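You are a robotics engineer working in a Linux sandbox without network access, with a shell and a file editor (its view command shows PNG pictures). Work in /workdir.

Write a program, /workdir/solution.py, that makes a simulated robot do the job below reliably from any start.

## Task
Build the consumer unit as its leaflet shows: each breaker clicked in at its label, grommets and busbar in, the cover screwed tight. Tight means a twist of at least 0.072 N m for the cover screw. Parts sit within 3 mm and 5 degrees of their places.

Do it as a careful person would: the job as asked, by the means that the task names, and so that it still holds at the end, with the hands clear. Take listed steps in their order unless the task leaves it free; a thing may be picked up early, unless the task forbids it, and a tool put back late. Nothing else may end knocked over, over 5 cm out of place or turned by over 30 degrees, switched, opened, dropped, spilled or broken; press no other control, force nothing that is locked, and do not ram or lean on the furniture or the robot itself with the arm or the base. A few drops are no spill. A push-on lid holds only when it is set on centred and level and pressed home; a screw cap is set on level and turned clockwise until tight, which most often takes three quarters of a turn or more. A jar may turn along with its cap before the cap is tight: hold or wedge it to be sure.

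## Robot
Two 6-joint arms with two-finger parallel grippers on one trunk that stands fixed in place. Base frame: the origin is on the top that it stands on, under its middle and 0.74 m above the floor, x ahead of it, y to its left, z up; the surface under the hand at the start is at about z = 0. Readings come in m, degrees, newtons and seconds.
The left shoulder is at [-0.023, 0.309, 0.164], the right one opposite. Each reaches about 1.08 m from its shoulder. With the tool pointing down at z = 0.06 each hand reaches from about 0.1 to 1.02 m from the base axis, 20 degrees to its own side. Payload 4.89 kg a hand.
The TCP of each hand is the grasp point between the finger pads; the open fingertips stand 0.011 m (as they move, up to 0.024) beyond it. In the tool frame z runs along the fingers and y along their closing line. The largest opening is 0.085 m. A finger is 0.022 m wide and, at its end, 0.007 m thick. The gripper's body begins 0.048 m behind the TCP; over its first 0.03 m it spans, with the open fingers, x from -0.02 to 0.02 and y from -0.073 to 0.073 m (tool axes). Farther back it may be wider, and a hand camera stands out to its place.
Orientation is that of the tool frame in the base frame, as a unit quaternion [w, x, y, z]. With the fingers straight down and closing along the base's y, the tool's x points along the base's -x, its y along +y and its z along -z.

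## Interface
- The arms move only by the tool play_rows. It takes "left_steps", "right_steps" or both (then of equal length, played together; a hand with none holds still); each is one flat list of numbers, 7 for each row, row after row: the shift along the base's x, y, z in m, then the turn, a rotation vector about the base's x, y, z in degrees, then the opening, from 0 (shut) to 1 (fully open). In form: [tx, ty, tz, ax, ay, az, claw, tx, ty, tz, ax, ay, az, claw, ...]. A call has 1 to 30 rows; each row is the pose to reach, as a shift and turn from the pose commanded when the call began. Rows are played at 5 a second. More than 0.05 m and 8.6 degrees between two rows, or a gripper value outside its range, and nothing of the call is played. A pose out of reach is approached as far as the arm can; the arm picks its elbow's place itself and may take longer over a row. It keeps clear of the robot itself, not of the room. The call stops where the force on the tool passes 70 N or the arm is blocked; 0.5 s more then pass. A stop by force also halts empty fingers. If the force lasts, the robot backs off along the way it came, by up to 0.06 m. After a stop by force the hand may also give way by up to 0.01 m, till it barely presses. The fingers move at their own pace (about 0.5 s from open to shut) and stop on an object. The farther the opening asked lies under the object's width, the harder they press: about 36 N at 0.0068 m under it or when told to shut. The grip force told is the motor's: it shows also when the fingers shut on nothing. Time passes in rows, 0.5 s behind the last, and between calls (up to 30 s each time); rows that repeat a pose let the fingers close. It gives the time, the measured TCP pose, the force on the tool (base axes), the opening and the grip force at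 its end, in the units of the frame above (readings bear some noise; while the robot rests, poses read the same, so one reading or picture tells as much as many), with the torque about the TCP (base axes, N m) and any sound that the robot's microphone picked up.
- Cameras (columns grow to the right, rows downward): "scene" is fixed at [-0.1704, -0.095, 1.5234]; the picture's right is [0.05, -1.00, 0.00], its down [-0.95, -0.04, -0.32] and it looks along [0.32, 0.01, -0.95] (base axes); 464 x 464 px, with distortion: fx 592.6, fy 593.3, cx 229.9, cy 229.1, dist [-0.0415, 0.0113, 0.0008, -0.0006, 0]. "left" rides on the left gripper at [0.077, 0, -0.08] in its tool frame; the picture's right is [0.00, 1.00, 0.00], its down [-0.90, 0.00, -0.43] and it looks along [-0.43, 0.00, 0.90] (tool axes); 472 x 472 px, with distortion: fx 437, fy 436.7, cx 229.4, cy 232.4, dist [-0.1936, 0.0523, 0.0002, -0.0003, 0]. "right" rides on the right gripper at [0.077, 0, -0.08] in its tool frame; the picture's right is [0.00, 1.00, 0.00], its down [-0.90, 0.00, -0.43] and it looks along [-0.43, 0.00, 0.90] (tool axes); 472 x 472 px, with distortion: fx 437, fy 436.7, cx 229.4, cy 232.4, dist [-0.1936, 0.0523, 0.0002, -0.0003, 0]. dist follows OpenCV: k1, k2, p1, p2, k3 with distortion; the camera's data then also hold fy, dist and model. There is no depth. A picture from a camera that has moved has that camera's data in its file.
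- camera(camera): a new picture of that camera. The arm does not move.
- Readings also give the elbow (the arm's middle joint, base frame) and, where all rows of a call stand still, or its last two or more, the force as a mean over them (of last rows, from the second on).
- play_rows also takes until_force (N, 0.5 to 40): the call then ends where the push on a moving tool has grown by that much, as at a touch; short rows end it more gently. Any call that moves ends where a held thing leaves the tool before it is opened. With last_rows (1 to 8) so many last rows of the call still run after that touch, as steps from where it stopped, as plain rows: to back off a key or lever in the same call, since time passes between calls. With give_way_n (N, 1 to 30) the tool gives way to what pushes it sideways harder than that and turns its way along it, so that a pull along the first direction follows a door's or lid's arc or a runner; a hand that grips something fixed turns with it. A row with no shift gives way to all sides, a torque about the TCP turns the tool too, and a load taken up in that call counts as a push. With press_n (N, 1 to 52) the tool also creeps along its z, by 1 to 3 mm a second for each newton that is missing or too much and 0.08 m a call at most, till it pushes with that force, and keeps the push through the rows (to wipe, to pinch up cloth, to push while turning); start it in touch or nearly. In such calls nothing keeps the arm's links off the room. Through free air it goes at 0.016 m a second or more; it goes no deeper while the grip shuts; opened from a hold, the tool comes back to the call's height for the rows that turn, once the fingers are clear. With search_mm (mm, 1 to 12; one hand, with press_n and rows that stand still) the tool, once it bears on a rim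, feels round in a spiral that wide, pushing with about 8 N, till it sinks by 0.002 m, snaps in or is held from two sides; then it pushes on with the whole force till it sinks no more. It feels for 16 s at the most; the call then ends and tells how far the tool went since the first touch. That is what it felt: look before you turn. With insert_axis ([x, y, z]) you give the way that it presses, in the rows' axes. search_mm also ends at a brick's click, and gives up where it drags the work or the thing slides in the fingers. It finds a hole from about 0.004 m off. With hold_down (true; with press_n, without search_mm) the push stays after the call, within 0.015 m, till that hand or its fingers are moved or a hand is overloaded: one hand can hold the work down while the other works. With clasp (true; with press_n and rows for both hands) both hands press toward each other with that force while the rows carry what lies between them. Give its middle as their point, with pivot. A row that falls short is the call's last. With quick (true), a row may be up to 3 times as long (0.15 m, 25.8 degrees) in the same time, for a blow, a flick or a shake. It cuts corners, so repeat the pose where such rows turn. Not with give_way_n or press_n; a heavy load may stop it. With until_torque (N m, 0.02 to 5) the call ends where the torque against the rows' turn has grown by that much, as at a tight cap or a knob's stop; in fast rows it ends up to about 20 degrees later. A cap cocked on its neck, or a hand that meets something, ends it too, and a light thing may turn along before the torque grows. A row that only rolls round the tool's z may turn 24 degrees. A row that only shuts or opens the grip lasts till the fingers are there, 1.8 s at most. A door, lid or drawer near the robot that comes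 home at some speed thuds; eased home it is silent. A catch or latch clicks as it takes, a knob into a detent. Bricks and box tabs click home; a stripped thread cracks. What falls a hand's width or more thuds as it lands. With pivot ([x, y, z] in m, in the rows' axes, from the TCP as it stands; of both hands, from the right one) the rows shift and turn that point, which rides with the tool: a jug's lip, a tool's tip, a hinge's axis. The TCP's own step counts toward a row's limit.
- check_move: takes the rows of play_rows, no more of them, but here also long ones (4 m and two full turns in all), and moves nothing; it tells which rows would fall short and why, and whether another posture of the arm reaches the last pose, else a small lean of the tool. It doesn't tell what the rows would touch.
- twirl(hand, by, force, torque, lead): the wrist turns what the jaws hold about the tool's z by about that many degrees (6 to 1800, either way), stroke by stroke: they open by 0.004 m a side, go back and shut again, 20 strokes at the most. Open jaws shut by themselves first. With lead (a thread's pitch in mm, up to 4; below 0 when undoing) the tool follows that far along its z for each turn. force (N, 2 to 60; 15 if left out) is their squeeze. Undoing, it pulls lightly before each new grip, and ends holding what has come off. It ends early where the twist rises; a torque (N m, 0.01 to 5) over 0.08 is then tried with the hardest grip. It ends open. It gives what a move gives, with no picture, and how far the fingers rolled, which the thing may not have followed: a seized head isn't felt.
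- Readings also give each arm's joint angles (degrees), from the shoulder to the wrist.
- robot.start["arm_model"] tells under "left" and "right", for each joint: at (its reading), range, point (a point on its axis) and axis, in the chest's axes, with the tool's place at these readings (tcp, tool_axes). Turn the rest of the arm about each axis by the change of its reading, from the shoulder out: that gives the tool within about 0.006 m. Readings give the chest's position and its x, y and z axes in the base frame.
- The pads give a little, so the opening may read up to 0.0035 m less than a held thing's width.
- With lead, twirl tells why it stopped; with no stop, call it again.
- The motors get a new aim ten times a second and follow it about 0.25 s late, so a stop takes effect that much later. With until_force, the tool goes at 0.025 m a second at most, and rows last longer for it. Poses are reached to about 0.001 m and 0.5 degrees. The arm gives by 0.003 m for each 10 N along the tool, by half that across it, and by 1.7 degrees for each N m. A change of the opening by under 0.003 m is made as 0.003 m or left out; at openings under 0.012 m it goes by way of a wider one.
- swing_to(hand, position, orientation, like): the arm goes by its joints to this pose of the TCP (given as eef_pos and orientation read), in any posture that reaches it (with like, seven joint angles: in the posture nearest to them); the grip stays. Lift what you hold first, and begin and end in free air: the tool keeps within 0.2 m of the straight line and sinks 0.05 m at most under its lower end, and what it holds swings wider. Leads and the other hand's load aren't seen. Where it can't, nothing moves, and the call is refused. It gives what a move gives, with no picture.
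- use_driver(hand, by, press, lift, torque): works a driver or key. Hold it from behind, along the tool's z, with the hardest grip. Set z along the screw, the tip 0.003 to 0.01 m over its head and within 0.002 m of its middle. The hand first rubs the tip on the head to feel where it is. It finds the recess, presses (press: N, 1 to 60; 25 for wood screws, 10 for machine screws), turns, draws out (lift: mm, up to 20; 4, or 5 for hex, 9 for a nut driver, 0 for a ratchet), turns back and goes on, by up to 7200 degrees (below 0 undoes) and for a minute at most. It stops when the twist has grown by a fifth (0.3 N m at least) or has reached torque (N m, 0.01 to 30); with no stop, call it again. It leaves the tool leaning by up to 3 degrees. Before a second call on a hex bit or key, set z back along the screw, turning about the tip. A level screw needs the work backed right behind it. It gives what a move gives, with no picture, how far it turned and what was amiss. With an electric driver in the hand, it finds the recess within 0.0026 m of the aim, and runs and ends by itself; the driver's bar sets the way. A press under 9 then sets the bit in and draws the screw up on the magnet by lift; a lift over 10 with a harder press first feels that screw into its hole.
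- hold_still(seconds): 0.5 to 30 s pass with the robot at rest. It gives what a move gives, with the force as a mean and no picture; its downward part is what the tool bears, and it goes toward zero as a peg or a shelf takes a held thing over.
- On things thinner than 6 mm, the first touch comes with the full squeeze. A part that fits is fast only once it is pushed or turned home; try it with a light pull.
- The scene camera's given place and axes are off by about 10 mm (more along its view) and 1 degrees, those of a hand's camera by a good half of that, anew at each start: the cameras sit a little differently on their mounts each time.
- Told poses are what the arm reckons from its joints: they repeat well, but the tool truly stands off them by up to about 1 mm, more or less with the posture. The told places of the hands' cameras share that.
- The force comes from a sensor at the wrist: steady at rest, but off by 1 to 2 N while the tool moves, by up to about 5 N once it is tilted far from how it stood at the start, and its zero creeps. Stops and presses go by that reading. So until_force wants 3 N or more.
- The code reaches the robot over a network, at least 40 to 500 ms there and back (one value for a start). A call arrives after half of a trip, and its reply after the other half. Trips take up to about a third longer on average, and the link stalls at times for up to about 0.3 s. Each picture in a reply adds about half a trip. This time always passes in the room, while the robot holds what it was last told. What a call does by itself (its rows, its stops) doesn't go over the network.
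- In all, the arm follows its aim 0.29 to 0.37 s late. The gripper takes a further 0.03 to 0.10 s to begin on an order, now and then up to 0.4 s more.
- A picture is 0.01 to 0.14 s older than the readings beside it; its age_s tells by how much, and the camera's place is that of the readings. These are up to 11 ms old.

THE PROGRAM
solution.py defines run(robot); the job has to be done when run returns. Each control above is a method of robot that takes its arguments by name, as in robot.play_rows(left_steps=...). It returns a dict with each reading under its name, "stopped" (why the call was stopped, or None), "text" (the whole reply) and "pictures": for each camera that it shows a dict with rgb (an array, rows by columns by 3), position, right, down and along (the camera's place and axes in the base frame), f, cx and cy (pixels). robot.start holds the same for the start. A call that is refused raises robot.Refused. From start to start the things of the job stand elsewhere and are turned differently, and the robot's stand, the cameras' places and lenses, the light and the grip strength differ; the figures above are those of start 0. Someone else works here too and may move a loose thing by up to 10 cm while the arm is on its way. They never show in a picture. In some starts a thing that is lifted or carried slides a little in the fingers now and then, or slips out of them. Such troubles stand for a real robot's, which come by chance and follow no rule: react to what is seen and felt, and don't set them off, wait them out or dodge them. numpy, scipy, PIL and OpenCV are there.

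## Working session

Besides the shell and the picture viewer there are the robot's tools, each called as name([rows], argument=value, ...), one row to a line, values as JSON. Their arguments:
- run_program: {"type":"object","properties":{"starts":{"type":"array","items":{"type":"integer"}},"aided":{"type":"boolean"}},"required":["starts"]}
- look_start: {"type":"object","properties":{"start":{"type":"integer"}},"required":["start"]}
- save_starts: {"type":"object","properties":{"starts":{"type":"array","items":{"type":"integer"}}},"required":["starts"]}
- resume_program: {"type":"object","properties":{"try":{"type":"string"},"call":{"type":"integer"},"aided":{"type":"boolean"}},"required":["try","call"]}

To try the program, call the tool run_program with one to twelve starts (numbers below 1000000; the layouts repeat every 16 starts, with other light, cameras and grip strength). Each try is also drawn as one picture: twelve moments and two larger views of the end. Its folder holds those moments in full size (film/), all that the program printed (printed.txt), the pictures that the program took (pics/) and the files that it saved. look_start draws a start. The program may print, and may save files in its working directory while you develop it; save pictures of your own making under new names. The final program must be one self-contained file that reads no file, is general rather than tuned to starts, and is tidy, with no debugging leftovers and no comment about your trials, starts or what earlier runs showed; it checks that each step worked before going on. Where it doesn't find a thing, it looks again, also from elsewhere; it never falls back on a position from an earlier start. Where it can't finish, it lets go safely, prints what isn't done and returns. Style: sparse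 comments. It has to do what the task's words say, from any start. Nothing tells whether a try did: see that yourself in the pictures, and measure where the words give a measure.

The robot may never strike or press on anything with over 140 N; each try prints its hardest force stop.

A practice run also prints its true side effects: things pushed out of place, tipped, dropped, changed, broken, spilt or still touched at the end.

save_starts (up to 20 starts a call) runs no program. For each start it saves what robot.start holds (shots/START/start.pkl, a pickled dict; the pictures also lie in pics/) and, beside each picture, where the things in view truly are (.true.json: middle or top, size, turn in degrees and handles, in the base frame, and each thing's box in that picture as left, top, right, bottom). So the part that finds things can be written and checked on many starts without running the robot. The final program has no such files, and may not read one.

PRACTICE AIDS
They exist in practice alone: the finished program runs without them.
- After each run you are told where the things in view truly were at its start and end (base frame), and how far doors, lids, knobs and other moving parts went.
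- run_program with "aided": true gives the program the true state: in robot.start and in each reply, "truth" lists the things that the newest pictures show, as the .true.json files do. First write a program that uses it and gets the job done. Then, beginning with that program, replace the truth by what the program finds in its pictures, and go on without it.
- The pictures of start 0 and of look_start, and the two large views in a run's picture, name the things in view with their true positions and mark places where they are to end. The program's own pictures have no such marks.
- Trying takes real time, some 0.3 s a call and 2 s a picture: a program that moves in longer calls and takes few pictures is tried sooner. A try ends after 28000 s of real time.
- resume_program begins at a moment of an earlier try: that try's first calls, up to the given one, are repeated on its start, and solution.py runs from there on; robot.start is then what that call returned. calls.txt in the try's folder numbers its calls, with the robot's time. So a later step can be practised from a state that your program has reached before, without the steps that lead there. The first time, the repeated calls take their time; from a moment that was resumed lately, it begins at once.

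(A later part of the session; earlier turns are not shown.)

```bash
cd /workdir; cat /tmp/bash_jobs.1000/10b5f866dd9a/stdout | tail -40; cat /tmp/bash_jobs.1000/10b5f866dd9a/stderr | tail; tail -5 runs/044_start94/solution.py; tail -3 solution.py; ps aux | grep python | head
```

```text
left [23.1  2.3 61.8 83.5 89.9 23.1] [42.9 29.3 87.4 99.3 90.1 42.9]
[23. 25. 26. 27. 28. 29. 30. 42. 42. 42. 42. 42. 43. 43.]
right [-88.9 -89.5  45.4  15.   89.9 -88.9] [140.9  34.5 127.7 100.2  90.2 140.9]
[-89. -89. -89. -89. -89. -89. -72. -17. -14.   0.   0.   0. 140. 141.]
[(510, [-89.0, 32.0]), (14, [-89.0, 33.0]), (590, [-89.0, 34.0]), (622, [-89.0, 32.0]), (558, [-89.0, 34.0]), (526, [140.0, -90.0]), (574, [-40.0, -31.0]), (606, [-89.0, 33.0]), (542, [-89.0, 34.0]), (30, [-89.0, 34.0]), (62, [-89.0, 33.0]), (78, [-89.0, 34.0]), (94, [141.0, -83.0])]
16
/tmp/tp_0:7 grom:r grom:l grom:l main:[sock]r25:r60:r eart:l60:r oven:r hob :r sock:r25:r fan :l ligh:r blan:rx:rx:rx:rx:rx busb:lx cove:l driver:r 12 11 161 s
        note('== DONE', round(r.clock), round(time.time() - t), round(time.process_time()), __import__('resource').getrusage(0).ru_maxrss // 1000)
    except (Trouble, robot.Refused) as e: note('== FAILED', name, e); print('FAILED', name, e)
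    except Exception: note('== CRASH'); open('crash.txt', 'w').write(traceback.format_exc()); print(traceback.format_exc()[-200:]); return
    if last == 99: Work(b).clear_hands()
def run(robot): devrun(robot, '' or None, 99)
    except Exception: note('== CRASH'); open('crash.txt', 'w').write(traceback.format_exc()); print(traceback.format_exc()[-200:]); return
    if last == 99: Work(b).clear_hands()
def run(robot): devrun(robot, '' or None, 99)
agent    14751  0.0  0.0   4320  2664 ?        S    04:58   0:00 grep python
```

```bash
cd /workdir; cat src/d_room.py
```

```text
# ---------------------------------------------------------------- clearances

class Solids:
    """Posed blocks and cylinders, to measure distances to."""

    def __init__(self, things):
        rows = [(t.T[:3, :3], carry(t.T, t.shape.mid[k]), t.shape.half[k], t.shape.round[k])
                for t in things for k in np.flatnonzero(t.shape.solid)]
        R, mid, self.half, self.round = (np.array(c) for c in zip(*rows))
        self.axes = np.concatenate(R, 1)
        self.offset = np.einsum("mij,mi->mj", R, mid).ravel()

    def gaps(self, balls):
        d = np.abs(balls[:, :3] @ self.axes - self.offset).reshape(len(balls), -1, 3)
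        d[:, self.round, 0] = np.hypot(d[:, self.round, 0], d[:, self.round, 1])
        d[:, self.round, 1] = 0
        d -= self.half
        out = np.maximum(d, 0)
        return (np.sqrt((out * out).sum(-1)) + np.minimum(d.max(-1), 0)).min(1) - balls[:, 3]


def moved(T, balls):
    return np.c_[carry(T, balls[:, :3]), balls[:, 3]]


@functools.lru_cache(256)
def hand_balls(gap):
    """Balls that fill the gripper in the tool frame; the bulky ones have some room to spare."""
    tip, g = tip_reach(gap) / MM, gap / 2 / MM
    balls = [(0, 0, -105, 42), (0, 0, -140, 45), (83, 0, -92, 23), (58, 0, -103, 12),
             (-43, 0, -81, 21), (-43, 0, -99, 21), (0, 0, -67, 22)]
    for s in (-1, 1):
        balls += [(x, s * (g + 3.6), tip - z, 3.6) for x in (-7.4, 0, 7.4) for z in (3.6, 11, 18, 26, 34)]
        balls += [(x, s * (g + y), tip, 0) for x in (-11, 11) for y in (0, 7.2)]
        balls += [(0, s * (g + 7), tip - z, 7.5) for z in (13, 22, 31)]
        balls += [(x, s * (g + y), tip - z, 10) for x in (-10, 10) for y, z in ((8, 49), (20, 48))]
        balls += [(x, s * (g + 8 - t * (g - 5)), tip - 49 - t * (tip + 32), 9) for x in (-11, 11) for t in (0.25, 0.5)]
        balls += [(0, s * 24, -72, 23), (0, s * 56, -68, 18), (0, s * (36 + 0.6 * g), tip - 66, 17)]
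    return np.array(balls) * MM


@functools.lru_cache(256)
def jaw_balls(width, opening):
    """Points in the room between the pads."""
    ys = np.arange(MM - opening / 2, opening / 2, MM)
    return np.array([(x, y, tip_reach(width) - z, 0) for x in (-0.007, 0.007) for y in ys for z in (0.003, 0.018, 0.033)])


@functools.lru_cache(64)
def part_balls(shape):
    """Small balls along the edges of a carried part."""
    P = shape.outline(shape.centre + X)[0]
    _, first = np.unique(np.round(P / 0.008), axis=0, return_index=True)
    P = np.r_[P[first], shape.corners] if not shape.round[shape.solid].any() else P[::2]
    return np.c_[P, np.zeros(len(P))]


def overlaps(thing, others):
    balls = moved(thing.T, np.r_[part_balls(thing.shape), [[*thing.shape.centre, 0]]])
    return bool(others) and Solids(others).gaps(balls).min() < -0.003


def finger_shape(gap):
    tip, g = tip_reach(gap) / MM, gap / 2 / MM
    pieces = []
    for s in (-1, 1):
        pieces += [box("black", 11.8, (s * (g - 0.7), s * (g + 8.5)), (tip - 39, tip + 0.8)),
                   box("black", 9, (s * g, s * (g + 15)), (tip - 39, tip - 3)),
                   box("black", 20, (s * (g - 2), s * (g + 32)), (-70, tip - 34))]
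    return Shape(pieces, 1000)


def tube(r, length):
    return Shape([rod("grey", 0, 0, r, (0, length))], 1000)


FLANGE = tube(76, 30)
FOOT = Shape([rod("grey", 0, 0, 76, (0, 95), solid=False), rod("grey", 0, 0, 77, (37, 95)), rod("grey", 0, 0, 62, (37, 232))], 1000)
HOUSING, UPPER_TUBE, ELBOW, FORE_TUBE = tube(63, 150), tube(52, 425), tube(60, 270), tube(44, 392)
WRIST_TUBE, KNUCKLE = tube(42, 250), tube(42, 160)
GRIPPER = Shape([rod("grey", 0, 0, 42, (-300, -78)), box("grey", 21, 74, (-90, 25)),
                 box("grey", (-57, 102), 20, (-112, -70))], 1000)
MAST = [Thing("mast", Shape([rod("grey", 0, 0, 48, (0, 80)), box("grey", (-100, 68), 28, (80, 104))], 1000), pose()),
        Thing("mast", Shape([rod("grey", 0, 0, 18, (0, 700)), rod("grey", 0, 0, 110, (700, 1100))], 1000), pose((0, 0, 0.1), ry(-14)))]
SELF_MARGIN = 0.016


def arm_things(chain, q):
    """The links, from the base to the hand."""
    T, side, shoulder, elbow, wrist, out = chain.frames(q)
    across = aiming(side, Z)
    links = [(FOOT, pose(chain.base)), (HOUSING, pose(shoulder + 0.062 * side, across)),
             (UPPER_TUBE, pose(shoulder + 0.138 * side, aiming(elbow - shoulder, side))),
             (FORE_TUBE, pose(elbow + 0.007 * side, aiming(wrist - elbow, side))),
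             (ELBOW, pose(elbow - 0.058 * side, across)), (WRIST_TUBE, pose(wrist - 0.06 * side, across)),
             (KNUCKLE, pose(wrist + SIDE * side - 0.055 * out, aiming(out, side))), (GRIPPER, T)]
    return [Thing("arm", shape, place) for shape, place in links]


def arm_balls(chain, q):
    """The tool pose, and balls along the upper arm, the forearm and the wrist."""
    T, side, shoulder, elbow, wrist, out = chain.frames(q)
    knuckle, top = wrist + SIDE * side, T[:3, 3] - HAND * T[:3, 2]

    def row(a, b, n, r):
        return np.c_[a + np.linspace(0, 1, n)[:, None] * (b - a), np.full(n, r)]

    heel = shoulder - 0.03 * unit(elbow - shoulder)
    upper = [row(shoulder + 0.1 * side, shoulder + 0.175 * side, 3, 0.066), row(heel + 0.138 * side, elbow + 0.138 * side, 9, 0.062),
             row(elbow - 0.02 * side, elbow + 0.17 * side, 4, 0.07)]
    fore = row(elbow, wrist, 9, 0.052)
    joints = [row(wrist - 0.025 * side, knuckle, 5, 0.05), row(knuckle - 0.025 * out, top, 4, 0.05),
              row(top - 0.025 * T[:3, 2], top + 0.07 * T[:3, 2], 4, 0.05)]
    return T, np.concatenate(upper), fore, np.concatenate(joints)


class Space:
    """Tells how clear of the room and of the robot a posture of one arm is."""

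    def __init__(self, chain, things, other_arm, stalls, gap, load=None, floor=0.0):
        self.chain, self.stalls, self.floor = chain, stalls, floor
        self.room, self.robot = Solids(things), Solids(other_arm + MAST)
        self.hand = hand_balls(gap) if load is None else np.r_[hand_balls(gap), load]
        self.knuckles = (np.abs(self.hand[:, 1]) > gap / 2 + 0.012) & (self.hand[:, 3] > 0.009)

    def of_hand(self, T):
        return self.room.gaps(moved(T, self.hand)).min()

    def gaps(self, q):
        """To the room, to the robot itself, and down to the floor level."""
        T, upper, fore, wrist = arm_balls(self.chain, q)
        hand, own = moved(T, self.hand), arm_things(self.chain, q)
        balls = np.r_[hand, wrist, fore, upper]
        bulk = np.where(balls[:, 3] > 0.015, 0.007, 0)
        bulk[:len(hand)] -= 0.011 * self.knuckles
        n, m = len(hand) + len(wrist), len(balls) - len(upper)
        robot = min((self.robot.gaps(balls) + bulk).min(), (Solids(own[:3]).gaps(balls[:n]) + bulk[:n]).min(),
                    Solids(own[3:4]).gaps(hand).min() + 0.007)
        robot = min([robot - SELF_MARGIN] + [effort(q, stall) - 0.04 for stall in self.stalls])
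        balls[len(hand):len(hand) + 5, 3] += 0.014
        balls[n:m, 3] += 0.014
        room = self.room.gaps(balls)
        room[m:] *= 6  # the upper arm's way is known closely, and it can't be lifted
        return np.array([room.min(), robot, (balls[:m, 2] - balls[:m, 3]).min() - self.floor])


LEVERS = np.radians([0.6, 0.6, 0.5, 0.3, 0.27, 0.12])
WAY_MARGINS = np.array([0.018, 0.008, 0.0])


def effort(a, b):
    """Roughly how far the hand goes between two postures."""
    return np.linalg.norm((a - b) * LEVERS, axis=-1)


def route(space, start, goal, margins, rounds=500):
    """Postures that lead from start to goal; near its ends the way may be as tight as they are."""
    ends = [(q, np.minimum(space.gaps(q) - 0.001, margins)) for q in (start, goal)]

    def fits(q):
        need = np.min([margins] + [gaps + 0.2 * max(0, effort(q, end) - 0.15) for end, gaps in ends], 0)
        return (space.gaps(q) >= need).all()

    def free(a, b):
        n = math.ceil(effort(a, b) / 0.02)
        return all(fits(a + (b - a) * k / n) for k in sorted(range(1, n + 1), key=lambda k: -(k & -k)))

    def shorten(way):
        if len(way) < 3:
            return way
        far = next(k for k in range(len(way) - 1, 0, -1) if k == 1 or free(way[0], way[k]))
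        return way[:1] + shorten(way[far:])

    if free(start, goal):
        return [start, goal]
    for rise in (0.04, 0.1, 0.2):
        way = [start, *(space.chain.ik(shift(z=rise) @ space.chain.fk(q)) for q in (start, goal)), goal]
        if all(q is not None for q in way) and all(free(a, b) for a, b in zip(way, way[1:])):
            return shorten(way)
    rng, trees = np.random.default_rng(1), [[[start]], [[goal]]]
    for k in range(rounds):
        aim = start + rng.random(6) * (goal - start) + rng.normal(size=6) * (15 + k / 8) * [1, 0.6, 0.8, 0.8, 0.6, 1.5]
        aim = np.clip(aim, space.chain.limits[:, 0] + 5, space.chain.limits[:, 1] - 5)
        aim[4] = np.clip(aim[4], 8, 165)
        for side, longest in ((k % 2, 0.25), (1 - k % 2, np.inf)):
            branch = min(trees[side], key=lambda way: effort(way[-1], aim))
            aim = branch[-1] + (aim - branch[-1]) * min(1, longest / max(effort(branch[-1], aim), 1e-9))
            if not free(branch[-1], aim):
                break
            trees[side].append(branch + [aim])
        else:
            return shorten(trees[0][-1] + trees[1][-1][-2::-1])
    return None
```

```bash
cd /workdir; cat src/i_plan.py
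```

```text
# ---------------------------------------------------------------- choosing a hand and a grip

CARRY_Z = 0.112


def approach(tool):
    """The pose from which the hand comes in along its fingers."""
    return tool @ shift(z=-max(0.08, (0.13 - tool[2, 3]) / max(-tool[2, 2], 0.5)))


def hoist(shape, T, tool):
    """The tool pose that takes a part at T clear of all that stands on the table."""
    if shape is SCREW and T[2, 3] < 0.02:
        return approach(tool)
    return shift(z=max(0.025, CARRY_Z - carry(T, shape.corners)[:, 2].min())) @ tool


class Move:
    """Taking a part with this arm and grip to a target: a pose on the table, or at last one in the box's frame."""

    def __init__(self, cost, arm, grip, target, final):
        self.cost, self.arm, self.grip, self.target, self.final = cost, arm, grip, target, final


# Least clearances, to the room and to the robot. The hand's model has room to spare, so the last ones may still do.
ROOMY, SETTING, USUAL, TIGHT = (0.008, 0.008), (0.005, 0.004), (0.002, 0.001), (0.0005, 0.001)
SQUEEZE, BOLD = (0.0003, -0.003), (-0.006, -0.008)
STEEP, RUBBING = 0.45, 20


def is_at(T, goal):
    far, angle = apart(T, goal)
    return far < 0.0025 and angle < 3


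def downward(grip, T):
    return -(T @ grip.T)[2, 2]


class Planner:
    def __init__(self, bench, part, without=()):
        self.bench, self.part, self.without, self.spaces = bench, part, [part, *without], {}
        self.holds = list(itertools.product(bench.arms, part.kind.grips))

    def space(self, arm, gap):
        if (arm, gap) not in self.spaces:
            self.spaces[arm, gap] = arm.space(gap, without=self.without)
        return self.spaces[arm, gap]

    def cost(self, arm, grip, T, margins=USUAL):
        """How awkward it is to take or leave the part at T like this; infinite where it can't be done."""
        tool = T @ grip.T
        if tool[2, 2] > -0.05 or moved(tool, hand_balls(grip.width - 0.002))[:, 2].min() < 0.0003:
            return np.inf
        if self.space(arm, grip.opening).of_hand(tool) < margins[0]:
            return np.inf
        if self.space(arm, grip.opening).room.gaps(moved(tool, jaw_balls(grip.width, grip.opening))).min() < -0.0008:
            return np.inf
        top = hoist(self.part.shape, T, tool)
        way = [arm.chain.ik(P, margin=5) for P in (tool, blend(tool, top, 0.025 / apart(tool, top)[0]), top, approach(tool))]
        if any(q is None or q[2] < 18 or not 14 < q[4] < 166 for q in way) or np.ptp(way, axis=0).max() > 70:
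            return np.inf
        gaps = np.inf
        for q in way:
            gaps = np.minimum(gaps, self.space(arm, grip.opening).gaps(q))
            if (gaps < [*margins, 0]).any():
                return np.inf
        if min(self.space(arm, grip.opening).of_hand(P) for end in (top, approach(tool)) for P in line(tool, end, 0.015)) < margins[0]:
            return np.inf
        stretch = max(0, 40 - way[0][2]) / 40 + 0.3 * np.linalg.norm(tool[:3, 3] - arm.chain.base)
        rubs = self.space(arm, grip.width).of_hand(tool) < min(0.0003, margins[0])
        tightness = max(0, 1 - min(gaps[0], gaps[1] + 0.003) / 0.01) + np.maximum(-gaps[:2], 0) @ [500, 1000]
        return tightness + grip.cost + stretch + RUBBING * rubs

    def options(self, T, holds, margins):
        costs = [(self.cost(arm, grip, T, margins), arm, grip) for arm, grip in holds]
        return sorted((c for c in costs if c[0] < np.inf), key=lambda c: c[0])

    def endings(self, places, holds=None, margins=TIGHT):
        """The ways to put the part in one of these places."""
        holds = holds or [hold for hold in self.holds if hold[1].final]
        goals = [place @ turn(rz(360 * k / self.part.ways)) for place in places for k in range(self.part.ways)]
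        moves = [Move(cost, arm, grip, goal, True) for goal in goals
                 for cost, arm, grip in self.options(self.bench.box.T @ goal, holds, margins)]
        return [move for move in moves if move.cost < RUBBING] or moves

    def rests(self):
        """The part's ways to lie, beginning with the present one."""
        rests = self.part.kind.rests
        rests = rests + [rest @ HALF_TURN for rest in rests if abs(rest[2, 2]) < 0.1]
        present = max(rests, key=lambda rest: rest[2, :3] @ self.part.T[2, :3])
        return [present] + [rest for rest in rests if rest is not present]

    def spots(self, rest):
        """Free places on the table, the handiest first."""
        bench, shape = self.bench, self.part.shape
        (_, low), (_, high) = bench.area
        points = np.array(list(itertools.product(np.arange(0.12, 0.56, 0.02), np.arange(low + 0.12, high - 0.12, 0.02), [0.004])))
        specks = [Thing("speck", SCREW, pose(p)) for p in bench.specks + bench.shunned]
        solids = Solids([t for t in bench.obstacles() + bench.stands + specks if t is not self.part])
        free = solids.gaps(np.c_[points, np.zeros(len(points))])
        way = np.linalg.norm(points - self.part.middle, axis=1) + np.linalg.norm(points - bench.box.middle, axis=1)
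        rest, tried = pose(-carry(rest, shape.centre) * [1, 1, 0]) @ rest, []
        for k in np.argsort(0.15 * way - np.minimum(free, 0.09)):
            if free[k] > 0.02 and all(np.linalg.norm(points[k] - p) > 0.035 for p in tried):
                tried.append(points[k])
                places = [pose(points[k] * [1, 1, 0], rz(yaw)) @ rest for yaw in range(0, 360, 30)]
                yield [T for T in places if solids.gaps(moved(T, part_balls(shape))).min() > 0.012]

    def landings(self, rest, onward):
        """Spot by spot, the free places from which one of the onward holds, if any are given, can take the part again."""
        holds = [hold for hold in onward or () if downward(hold[1], rest) > STEEP]
        for places in itertools.islice(self.spots(rest), 30 if holds or onward is None else 0):
            yield [T for T in places if onward is None or any(self.cost(*hold, T, ROOMY) < np.inf for hold in holds)]

    def to_table(self, rest, starts, onward=None):
        """A move to the handiest landing with one of the starts, one of the best if it can be."""
        starts = [start for start in starts if downward(start[2], rest) > STEEP][:16]
        good = sum(start[0] < starts[0][0] + 2.5 for start in starts)
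        for some in filter(None, (starts[:good], starts[good:])):
            for places in self.landings(rest, onward):
                moves = [Move(first + cost - downward(grip, T), arm, grip, T, False) for T in places
                         for first, arm, grip in some for cost in [self.cost(arm, grip, T, SETTING)] if cost < np.inf]
                if moves:
                    return min(moves, key=lambda m: m.cost)
        return None

    def feeders(self, onward):
        """The holds that can lay the part down for one of the onward holds."""
        found = []
        for rest in self.rests():
            places = [T for spot in self.landings(rest, onward) for T in spot]
            found += [hold for hold in self.holds if hold not in found and downward(hold[1], rest) > STEEP
                      and any(self.cost(*hold, T, SETTING) < np.inf for T in places)]
        return found

    def starts(self, margins, failed=()):
        options = self.options(self.part.T, self.holds, margins)
        return [option for option in options if option[1:] not in failed] or [o for o in options if failed.count(o[1:]) < 3]

    def rescue(self, failed):
        """A move to the table by a makeshift grip; the part lands on one of its faces, topples onto one, or stays as it is."""
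        part, room = self.part, Solids([t for t in self.bench.obstacles() if t is not self.part])
        fitting = (grip for grip in makeshift_grips(part.shape, part.T)
                   if room.gaps(moved(part.T @ grip.T, hand_balls(grip.opening))).min() > SQUEEZE[0]
                   and not any((np.array(apart(grip.T, tried.T)) < [0.008, 14]).all() for _, tried in failed))
        starts = (start for grip in fitting for start in self.options(part.T, [(arm, grip) for arm in self.bench.arms], SQUEEZE))
        starts = sorted(itertools.islice(starts, 60), key=lambda start: start[0])
        rests = [rest for rest in self.rests() if any(downward(grip, rest) > STEEP for grip in part.kind.grips)]
        ups = [part.T[2, :3] + share * rest[2, :3] for share in (1.5, 0.7) for rest in rests]
        tipped = [resting(part.shape, aiming(up, X + 0.1 * Y).T) for up in ups if np.linalg.norm(up) > 1]
        moves = (self.to_table(rest, starts) for rest in rests + tipped + [resting(part.shape, part.T[:3, :3])])
        return next(filter(None, moves), None)

    def next_move(self, places, margins, failed=()):
        """Straight to one of the places if one grip will do, else to the table, nearer to such a grip."""
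        starts, endings = self.starts(margins, failed), self.endings(places) or self.endings(places, margins=margins)
        endings = [end for end in endings if is_at(self.part.T, self.bench.box.T @ end.target)] or endings
        direct = [Move(cost + end.cost, arm, grip, end.target, True)
                  for cost, arm, grip in starts for end in endings if end.arm is arm and end.grip is grip]
        if direct or not starts or self.part.name == "driver":
            return min(direct, key=lambda m: m.cost, default=None)
        onward = list(dict.fromkeys((end.arm, end.grip) for end in endings))
        for level in range(3):
            onward = self.feeders(onward) if level else onward
            for rest in self.rests():
                if move := self.to_table(rest, starts, onward):
                    return move
        return None
```

```bash
cd /workdir; cat src/f_parts.py; cat /tmp/src_040/d_room.py | grep -A8 "def jaw_balls"; cat dev/t_plan.py; cat dev/t_why2.py
```

```text
# ---------------------------------------------------------------- the parts and the ways to hold them

HALF_TURN = turn(rz(180))
RAIL_Z, SLOT_Y, SLOT_Z, NOTCH_Y, NOTCH_Z, RIM_Z, LID_Z = np.array([17.2, -35, 54.5, 73.45, 51.5, 82.7, 86.3]) * MM
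NOTCHES, HOLES = np.array([-60, 0, 60]) * MM, np.array([-104, 104]) * MM
BREAKERS = {"red": ("main switch", 2), "black": ("earth leakage breaker", 2), "purple": ("oven breaker", 1),
            "yellow": ("hob breaker", 1), "blue": ("socket breaker", 1), "orange": ("fan breaker", 1),
            "green": ("lighting breaker", 1), "white": ("blanking piece", 1)}


def resting(shape, R):
    return pose((0, 0, -(shape.corners @ R[2]).min()), R)


class Grip:
    """The TCP's pose on a part, the width that it holds, and the opening that it comes and goes with."""

    def __init__(self, T, width, opening, cost, final):
        self.T, self.width, self.opening, self.cost, self.final = T, width, opening, cost, final


def grips(across, width, spares, tips, cost=0.0, final=False, ahead=-Z):
    """tips holds (the middle of the fingertips in mm, the hand's lean from ahead about the closing line)."""
    found = []
    for (tip, lean), (k, spare), side in itertools.product(tips, enumerate(spares), (1, -1)):
        R = aiming(from_rotvec(math.radians(lean) * across) @ ahead, side * across)
        T = pose(np.array(tip) * MM - tip_reach(width * MM - 0.002) * R[:, 2], R)
        found.append(Grip(T, width * MM, (width + 2 * spare) * MM, cost + 0.3 * k + final * abs(lean) / 20, final))
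    return found


def leaning(leans, low):
    """Fingertips that lean both ways, with their lower corner at this height."""
    return [((0, 0, low + 11 * math.sin(math.radians(a))), s * a) for a in leans for s in (-1, 1)]


def pinches(shape, R):
    """Where pads that close along R's y meet opposite faces, as (cost, width, the middle of the fingertips)."""
    spans = shape.corners @ R
    xs, zs = (np.arange(spans[:, k].min() - lead, spans[:, k].max() + 0.012, 0.002) for k, lead in ((0, 0.012), (2, 0.0275)))
    plane = np.array([(x, 0, z) for x in xs for z in zs]) @ R.T
    low, high = (np.lib.stride_tricks.sliding_window_view(
        s * (50 - 50 * np.minimum(shape.cast(50 * s * R[:, 1], plane - 50 * s * R[:, 1])[0], 2)).reshape(len(xs), -1), (11, 16))
        for s in (-1, 1))
    for i, k in itertools.product(range(0, low.shape[0], 3), range(low.shape[1])):
        a, b = low[i, k].min(), high[i, k].max()
        area = 4 * ((low[i, k] < a + MM) & (high[i, k] > b - MM)).sum()
        if area >= 12 and 0.006 < b - a < 0.05 and (k < 5 or k % 3 == 0):
            tip = R @ [xs[i + 5], (a + b) / 2, zs[k + 15] + MM]
            yield 2 + 12 / math.sqrt(area) + np.linalg.norm(tip - shape.centre) / 0.04, round(b - a, 3), tip


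def makeshift_grips(shape, T):
    """Many ways to pinch a part that lies awkwardly, the best first; it will turn to suit a hand that is askew."""
    twists = [(abs(a) / 20 + abs(b) / 8, turn(rz(a) @ rx(b))) for a in (0, -20, 20, -40, 40) for b in (0, -12, 12)]
    solids, found = Solids([Thing("part", shape, pose())]), []
    for across, angle in itertools.product((X, Y, Z), range(0, 360, 15)):
        R = aiming(from_rotvec(math.radians(angle) * across) @ np.roll(across, 1), across)
        if T[2, :3] @ R[:, 2] < -0.45:
            found += [(cost + more, width, pose(tip, R) @ twist) for cost, width, tip in pinches(shape, R) for more, twist in twists]
    for cost, width, tip in sorted(found, key=lambda f: f[0]):
        for tool in (tip @ side @ shift(z=-tip_reach(width - 0.002)) for side in (pose(), HALF_TURN) if (T @ tip)[2, 3] > 0):
            for opening in width + np.array([0.007, 0.014, 0.022]):
                if solids.gaps(moved(tool, hand_balls(opening))).min() > 0.0025:
                    yield Grip(tool, width, opening, cost, False)
                    break


class Kind:
    """rests are the ways to lie on the table, the usual ones first; after the turn twin, a part looks much the same."""

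    def __init__(self, plain, rests, holds=(), usual=1, twin=None):
        self.plain, self.rests, self.grips, self.usual, self.twin = plain, rests, holds, usual, twin


def breaker_kind(ways):
    plain = breaker_shape(ways, None)
    holds = grips(Y, 44.2, (9, 5), [((x, 0, 49), 0) for x in ((-4, 4) if ways == 1 else (0,))], final=True)
    holds += grips(Y, 44.2, (9, 5), leaning((25, 45, 60, 90), 48.5))
    holds += grips(X, 18 * ways - 0.5, (7,), [((0, 0, 44), 0)] + leaning((25, 50), 42), 0.5)
    for s, end in itertools.product((-1, 1), repeat=2):
        holds += grips(Z, 45.5, (8,), [((0, 36 * end, 22.75), a) for a in (0, -30 * s * end)], 1.0, ahead=s * X)
    return Kind(plain, [resting(plain, R) for R in (rz(0), ry(90), rx(90))], holds, ways, HALF_TURN)


def grommet_kind():
    holds = grips(Y, 9, (8, 4), [((0, 0, 14), 0)], final=True)
    holds += grips(Y, 9, (8, 4), [((x, 0, 18), 0) for x in (-5, 0, 5)], 0.5, True)
    holds += grips(Y, 9, (8, 4), leaning((25, 45), 12) + leaning((25,), 17) + [((0, 0, 12), a) for a in (-135, 135)])
    holds += grips(X, 34, (7,), [((0, 0, 16), 0)] + [((0, s * y, z), -s * a) for s in (-1, 1)
                                                     for y, z, a in ((4.3, 12, 45), (-3.4, 15, 90))], 0.5)
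    rests = [resting(GROMMET, R) for R in (rz(0), rx(90), ry(90), rx(180))]
    return Kind(GROMMET, rests, holds, twin=rests[3])


def busbar_kind():
    def tab(*tips):
        return [((0, s * y, z), -s * a) for y, z, a in tips for s in (-1, 1)]

    holds = grips(X, 21.4, (7,), tab((3, 16, 0), (3.5, 18, 20), (5.4, 15.6, 35)), final=True)
    holds += grips(X, 21.4, (7,), tab((-3.4, 26.5, 90), (1, 20, 65)))
    return Kind(BUSBAR, [resting(BUSBAR, rx(a)) for a in (0, 90, 180)], holds, 2)


def screw_kind():
    """In a tight place the hand leans, with a corner of the fingertips at or beyond the screw, and may be turned askew."""
    def cornered(x, across, beyond):
        side = np.cross(Z, across)
        return [([x, 0, 0.5] + np.sign(a) * (11 * from_rotvec(math.radians(a) * across) @ side + beyond * side), a)
                for a in (0, -15, 15, -30, 30, -40, 40, -50, 50, -60, 60)]

    holds = [grip for grip in grips(Y, 8.9, (5,), [((8, 0, 0.5), 0)], final=True) if grip.T[0, 0] > 0]
    for askew in range(-75, 91, 15):
        across, cost = rz(askew) @ Y, 0.3 + min(abs(askew), 60) / 30
        if abs(askew) < 45:
            holds += grips(across, 8.9, (5, 3.5), cornered(1.6, across, 0), cost)
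        else:
            holds += grips(across, 4.6, (11,), cornered(-4.5, across, 3), cost)
            holds += grips(across, 4.6, (11,), cornered(-4.5, across, 0), cost + 1.5)
    for grip in holds:
        grip.T = inv(SCREW_LYING) @ grip.T
    return Kind(SCREW, [SCREW_LYING], holds)


KINDS = {
    1: breaker_kind(1), 2: breaker_kind(2), "grommet": grommet_kind(), "busbar": busbar_kind(), "screw": screw_kind(),
    "cover": Kind(COVER, [shift(z=0.006)], grips(Y, 11, (5,), [((0, 36.95, 7), 0)], final=True), twin=HALF_TURN),
    "driver": Kind(DRIVER, [shift(z=0.006)], grips(Y, 42, (12,), [((0, 0, 185), 0)], final=True), twin=HALF_TURN),
    "rack": Kind(RACK, [pose()]), "holder": Kind(HOLDER, [pose()]), "block": Kind(BLOCK, [pose()]),
    "leaflet": Kind(LEAFLET, [pose((0, 0, 0.005), rx(55))]),
}


class Part(Thing):
    """A thing of the job. In its place it may stand in so many ways, evenly turned about z."""

    def __init__(self, name, ways=1, kind=None, shape=None, paint=None):
        self.kind, self.ways, self.paint = KINDS[kind or name], ways, paint
        self.done = self.felt = False
        super().__init__(name, shape or self.kind.plain, None)

    def look_alikes(self, T):
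        return [T] if self.kind.twin is None or self.paint == "white" or self.felt else [T, T @ self.kind.twin]


def inventory():
    parts = [Part(name, 1 + (paint == "white"), width, None if paint == "white" else breaker_shape(width, paint), paint)
             for paint, (name, width) in BREAKERS.items()]
    parts += [Part(name, 2) for name in ("grommet", "grommet", "grommet", "busbar")]
    parts += [Part(name) for name in ("cover", "rack", "holder", "block")]
    return parts + [Part("leaflet", shape=LEAFLET_BULK), Part("driver", 12)]
def jaw_balls(width, opening):
    """Points in the room that the pads sweep as they shut."""
    ys = [s * y for s in (-1, 1) for y in np.arange(width / 2 + MM, opening / 2, MM)]
    return np.array([(x, y, tip_reach(width) - z, 0) for x in (-0.008, 0.008) for y in ys for z in (0.003, 0.02)])


@functools.lru_cache(64)
def part_balls(shape):
    """Small balls along the edges of a carried part."""
from t_det import *
def fresh(s):
    return load_state(glob.glob(f'/workdir/dev/state_inv{s}_0.pkl')[0])
def lean(g):
    a=round(math.degrees(math.acos(np.clip(-g.T[2,2],-1,1)))); return 'xyz'[np.abs(g.T[:3,1]).argmax()].replace('y','')+str(a or '')
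def todo(b):
    L=b.labels; out=[]
    for g,x in zip(b.named('grommet'),NOTCHES): out.append((g,[shift(x,NOTCH_Y,NOTCH_Z)]))
    for n,x in L.items(): out.append((b.named(n)[0],[shift(x,0,RAIL_Z)]))
    out.append((b.named('busbar')[0],[shift(.018,SLOT_Y,SLOT_Z)]))
    out.append((b.named('cover')[0],[shift(z=RIM_Z)]))
    return out
if __name__=='__main__':
  for s in map(int,sys.argv[1:]):
    b=fresh(s); t=time.time(); o=[]; W=Work(b)
    for p,places in todo(b):
        w=p.name[:4]
        for k in range(5):
            try: th,m=W.plan(p,places,[])
            except Trouble: w+=':NONE'; break
            w+=':'+('' if th is p else '['+th.name[:4]+']')+f'{m.arm.name[0]}{lean(m.grip)}'+(f'({m.cost:.1f})' if m.final and m.cost>2.5 else '')
            if m.final: break
            th.T=m.target
        p.T=b.box.T@places[0]; p.done=True; o.append(w)
    d=b.named('driver')[0]; m=Planner(b,d).next_move([shift(z=LID_Z+.015)],USUAL)
    w='driver:'+(m.arm.name[0] if m else 'NONE')
    if m:
        for x in HOLES: w+=f' {len(Planner(b,d).endings([shift(x,0,LID_Z+.015)],[(m.arm,m.grip)]))}'
    print(s,' '.join(o),w,'%.0f s'%(time.time()-t),flush=True)
from ins import *
np.set_printoptions(suppress=True,precision=3,linewidth=170)
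def why(b,part,arm,grip,T):
    tool=T@grip.T
    if tool[2,2]>-0.05: return 'up'
    sp=arm.space(grip.opening,without=[part])
    way=[arm.chain.ik(P,margin=5) for P in (tool,blend(tool,hoist(part.shape,T,tool),.025/apart(tool,hoist(part.shape,T,tool))[0]),hoist(part.shape,T,tool),approach(tool))]
    if any(q is None for q in way): return 'ik'+''.join('x' if q is None else '.' for q in way)
    if any(q[2]<18 or not 14<q[4]<166 for q in way): return 'sing'
    if np.ptp(way,axis=0).max()>70: return 'jump'
    g=np.array([sp.gaps(q) for q in way]).min(0)
    def dist(t):
        return min(Solids([t]).gaps(np.r_[moved(arm.chain.fk(q),sp.hand),*arm_balls(arm.chain,q)[1:]]).min() for q in way)
    w=min([t for t in b.obstacles() if t is not part],key=dist)
    return f'{w.name[:5]}{g[0]*1000:.0f}(hand {sp.of_hand(tool)*1000:.1f} jaw {sp.room.gaps(moved(tool, jaw_balls(grip.width, grip.opening))).min()*1000:.1f})'+(f' rob{g[1]*1000:.0f}' if g[1]<.005 else '')+(f' fl{g[2]*1000:.0f}' if g[2]<0 else '')
if __name__=='__main__':
  b=load_state(glob.glob('/workdir/runs/040_start83/state_14*')[0])
  p=Part('screw',24); p.T=pickle.load(open('/tmp/T83.pkl','rb')); b.things.append(p)
  print([(t.name,t.middle.round(2).tolist()) for t in b.things if not getattr(t,'done',0)])
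  g=[g for g in p.kind.grips if g.final][0]
  for a in b.arms:
    for k in range(24):
        T=b.box.T@shift(HOLES[1],0,LID_Z+STANDING)@turn(rz(15*k)); w=why(b,p,a,g,T)
        if not w.startswith('ik'): print(a.name,round(heading((T@g.T)[:3,2])),w)
```

```bash
cd /workdir; cat src/b_shapes.py
```

```text
# ---------------------------------------------------------------- shapes (sizes in mm)

PAINT = {
    "white": (225, 222, 215), "black": (45, 45, 45), "grey": (105, 105, 108), "steel": (150, 148, 145),
    "wood": (205, 165, 110), "copper": (175, 105, 55), "red": (190, 35, 35), "orange": (225, 105, 35),
    "yellow": (230, 185, 40), "green": (35, 140, 65), "blue": (40, 85, 175), "purple": (110, 65, 160),
}


def box(paint, x, y, z, rounded=False, solid=True):
    """A block or an upright cylinder; a side is a (low, high) pair or a half width."""
    ends = np.array([sorted(s) if isinstance(s, tuple) else (-s, s) for s in (x, y, z)], float) * MM
    return ends[:, 0], ends[:, 1], paint, rounded, solid


def rod(paint, x, y, r, z, solid=True):
    return box(paint, (x - r, x + r), (y - r, y + r), z, True, solid)


def patch(paint, x, y, z):
    return box(paint, x, y, (z - 0.4, z + 0.02), solid=False)


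def spot(paint, x, y, r, z):
    return rod(paint, x, y, r, (z - 0.4, z + 0.02), solid=False)


class Shape:
    def __init__(self, pieces, step=3.0):
        self.lo, self.hi = np.array([p[0] for p in pieces]), np.array([p[1] for p in pieces])
        self.colour = np.array([PAINT[p[2]] for p in pieces], float)
        self.paint = np.array([list(PAINT).index(p[2]) for p in pieces])
        self.round = np.array([p[3] for p in pieces])
        self.solid = np.array([p[4] for p in pieces])
        self.mid, self.half = (self.lo + self.hi) / 2, (self.hi - self.lo) / 2
        self.bounds = np.array([self.lo.min(0), self.hi.max(0)])
        self.centre = self.bounds.mean(0)
        self.corners = np.array([c for k in np.flatnonzero(self.solid)
                                 for c in itertools.product(*zip(self.lo[k], self.hi[k]))])
        self.step = step * MM
        self.points, self.tangents = self.trace_edges()

    def paint_at(self, points):
        d = np.abs(points[:, None] - self.mid)
        in_circle = np.hypot(d[..., 0], d[..., 1]) < self.half[:, 0]
        inside = (d < self.half).all(-1) & (in_circle | ~self.round)
        last = len(self.lo) - 1 - inside[:, ::-1].argmax(1)
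        return np.where(inside.any(1), self.paint[last], -1)

    def trace_edges(self):
        """Points on the creases and paint borders, with their directions."""
        rows = []
        for mid, half, rounded in zip(self.mid, self.half, self.round):
            if rounded:
                for a in np.linspace(0, 360, max(10, int(9 * half[0] / self.step)), endpoint=False):
                    R = rz(a)
                    rows += [(mid + half[0] * R[:, 0] + s * half[2] * Z, R[:, 1], R[:, 0], Z) for s in (-1, 1)]
                continue
            for t, u, v in ((X, Y, Z), (Y, Z, X), (Z, X, Y)):
                length = 2 * half @ t
                n = max(1, round(length / self.step)) if length > 1.5 * MM else 0
                rows += [(mid + ((k + 0.5) / n - 0.5) * length * t + (a * u + b * v) * half, t, u, v)
                         for k in range(n) for a in (-1, 1) for b in (-1, 1)]
        P, T, U, V = np.array(rows).transpose(1, 0, 2)
        around = np.array([self.paint_at(P + 0.15 * MM * (a * U + b * V))
                           for a, b in ((1, 1), (1, -1), (-1, -1), (-1, 1))])
        filled = (around >= 0).sum(0)
        top = np.sort(around, 0)
        real = (filled % 2 == 1) | ((filled == 2) & (top[2] != top[3]))
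        _, first = np.unique(np.round(np.c_[P / (0.2 * MM), np.abs(T)][real]), axis=0, return_index=True)
        return P[real][first], T[real][first]

    def outline(self, eye):
        """The edge points, and the sides of the cylinders as seen from eye."""
        P, T = [self.points], [self.tangents]
        for k in np.flatnonzero(self.round & (self.half[:, 2] > MM)):
            side = unit(np.cross(Z, eye - self.mid[k])) * self.half[k, 0]
            n = max(2, round(2 * self.half[k, 2] / self.step))
            axis = self.mid[k] + np.outer((2 * np.arange(n) + 1) / n - 1, Z * self.half[k, 2])
            P += [axis + side, axis - side]
            T += [np.tile(Z, (2 * n, 1))]
        return np.concatenate(P), np.concatenate(T)

    def cast(self, eye, rays):
        """For each ray: how far it gets (in ray lengths), the piece it meets and that face's axis."""
        rays = np.where(np.abs(rays) < 1e-9, 1e-9, rays)[:, None]
        a, b = (self.lo - eye) / rays, (self.hi - eye) / rays
        near, far = np.minimum(a, b), np.maximum(a, b)
        if self.round.any():
            o, d = (eye - self.mid[self.round])[:, :2], rays[..., :2]
            dd, od = (d * d).sum(-1), (o * d).sum(-1)
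            disc = od ** 2 - dd * ((o * o).sum(-1) - self.half[self.round, 0] ** 2)
            root = np.where(disc > 0, np.sqrt(np.abs(disc)), -dd)
            near[:, self.round, :2] = ((-od - root) / dd)[..., None]
            far[:, self.round, :2] = ((-od + root) / dd)[..., None]
        enter = near.max(-1)
        enter = np.where((enter < far.min(-1)) & (enter > 0), enter, np.inf)
        piece = enter.argmin(1)
        n = np.arange(len(piece))
        return enter[n, piece], np.where(np.isfinite(enter[n, piece]), piece, -1), near[n, piece].argmax(-1)


class Thing:
    def __init__(self, name, shape, T):
        self.name, self.shape, self.T = name, shape, T

    @property
    def middle(self):
        return carry(self.T, self.shape.centre)


# Each part's frame is the one it has in the finished unit: x along the rail, y to the far wall, z up.

def breaker_shape(ways, paint):
    w = 9 * ways - 0.25
    pieces = [box("white", w, 41, (4.5, 45.5)), box("white", w, 22.1, (45.5, 70.7))]
    pieces += [box("white", w, (s * 17.7, s * 41), (0, 4.5)) for s in (-1, 1)]
    if paint:
        pieces += [patch(paint, w - 1.5, (-19, 1), 70.7), box(paint, w - 2.5, (-14.6, -8.2), (70.7, 80))]
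        for x in (np.arange(ways) - (ways - 1) / 2) * 18:
            pieces += [spot("black", x, s * 29.3, 2.8, 45.8) for s in (-1, 1)]
            pieces += [patch("black", (x - 3.7, x + 3.7), (-36.7, -33.3), 45.5)]
    return Shape(pieces)


def base_shape():
    far = (72, 74.9)
    pieces = [box("wood", 135.8, 84.9, (0, 11.3)), box("white", 115.9, 74.9, (11.3, 14.2)),
              box("white", 115.9, (-74.9, -72), (14.2, 82)), box("white", 115.9, far, (14.2, 54)),
              box("steel", 90.3, 17.3, (14.2, 21.7))]
    for s in (-1, 1):
        pieces += [box("white", (s * 113, s * 115.9), 74.9, (14.2, 82)),
                   box("white", (s * 90.3, s * 115.9), 10, (14.2, 82)), spot("black", s * 104, 0, 2.5, 82),
                   box("white", (s * 14.1, s * 45.9), far, (54, 82)),
                   box("white", (s * 74.1, s * 115.9), far, (54, 82)),
                   box("green" if s > 0 else "blue", (s * 18, s * 98.5), (-69, -57), (14.2, 21)),
                   box("wood", (s * 19, s * 97.5), (-67, -59), (21, 28.5))]
    pieces += [patch("grey", (k * 25 - 6, k * 25 + 6), 2.5, 21.7) for k in range(-3, 4)]
    return Shape(pieces, 6)


def cover_shape():
    pieces = []
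    for s in (-1, 1):
        pieces += [box("white", 115.9, (s * 23.3, s * 74.8), (0, 2.6)),
                   box("white", (s * 90.7, s * 115.9), 23.3, (0, 2.6)),
                   box("white", 86.9, (s * 31.4, s * 42.5), (2.6, 17.8)), spot("black", s * 104, 0, 2.9, 2.6)]
    return Shape(pieces + [patch("yellow", (-52, 92), (-68.9, -49), 2.6)], 6)


BASE, COVER = base_shape(), cover_shape()
GROMMET = Shape([box("black", 13.7, 1.8, (3, 30.2))]
                + [box("black", 17, (s * 1.8, s * 4.5), (0, 30.2)) for s in (-1, 1)], 2)
BUSBAR = Shape([box("grey", 52.8, 4.4, (9.5, 13.9)), box("grey", 10.7, 4, (13.9, 26.6))]
               + [box("copper", (x - 3, x + 3), 1, (0, 9.5)) for x in range(-45, 46, 18)], 2.5)
SCREW = Shape([rod("steel", 0, 0, 4.4, (0, 3.8)), rod("steel", 0, 0, 2.3, (-14, 0))], 1.2)
RACK = Shape([box("wood", 170, 16, (0, 14)), patch("copper", (45.5, 154.5), 2.2, 14)]
             + [patch("copper", (x - 18, x + 18), 5, 14) for x in (-140, -80, -20)], 6)
HOLDER = Shape([box("wood", 39.8, 13.9, (0, 16))] + [spot("black", x, 0, 2.5, 16) for x in (-20, 20)], 4)
BLOCK = Shape([box("wood", 52.4, 35, (0, 69.9)), spot("black", 0, 0, 4, 69.9)], 5)
DRIVER = Shape([rod("steel", 0, 0, 3.2, (0, 90)), rod("black", 0, 0, 12, (90, 114)), box("red", 3.9, (-31, 20), (98.3, 106)),
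                box("black", 21.1, 12.8, (126, 191)), box("yellow", 19.8, 19.8, (114, 219.2)),
                patch("black", 5.1, 1, 219.2), patch("black", 1, 5.1, 219.2)], 3)
LEAFLET = Shape([box("white", 210.5, (0, 312), (-3, 0))], 10)
LEAFLET_BULK = Shape([box("white", 213, (-5, 318), (-190, 0))], 1000)
```

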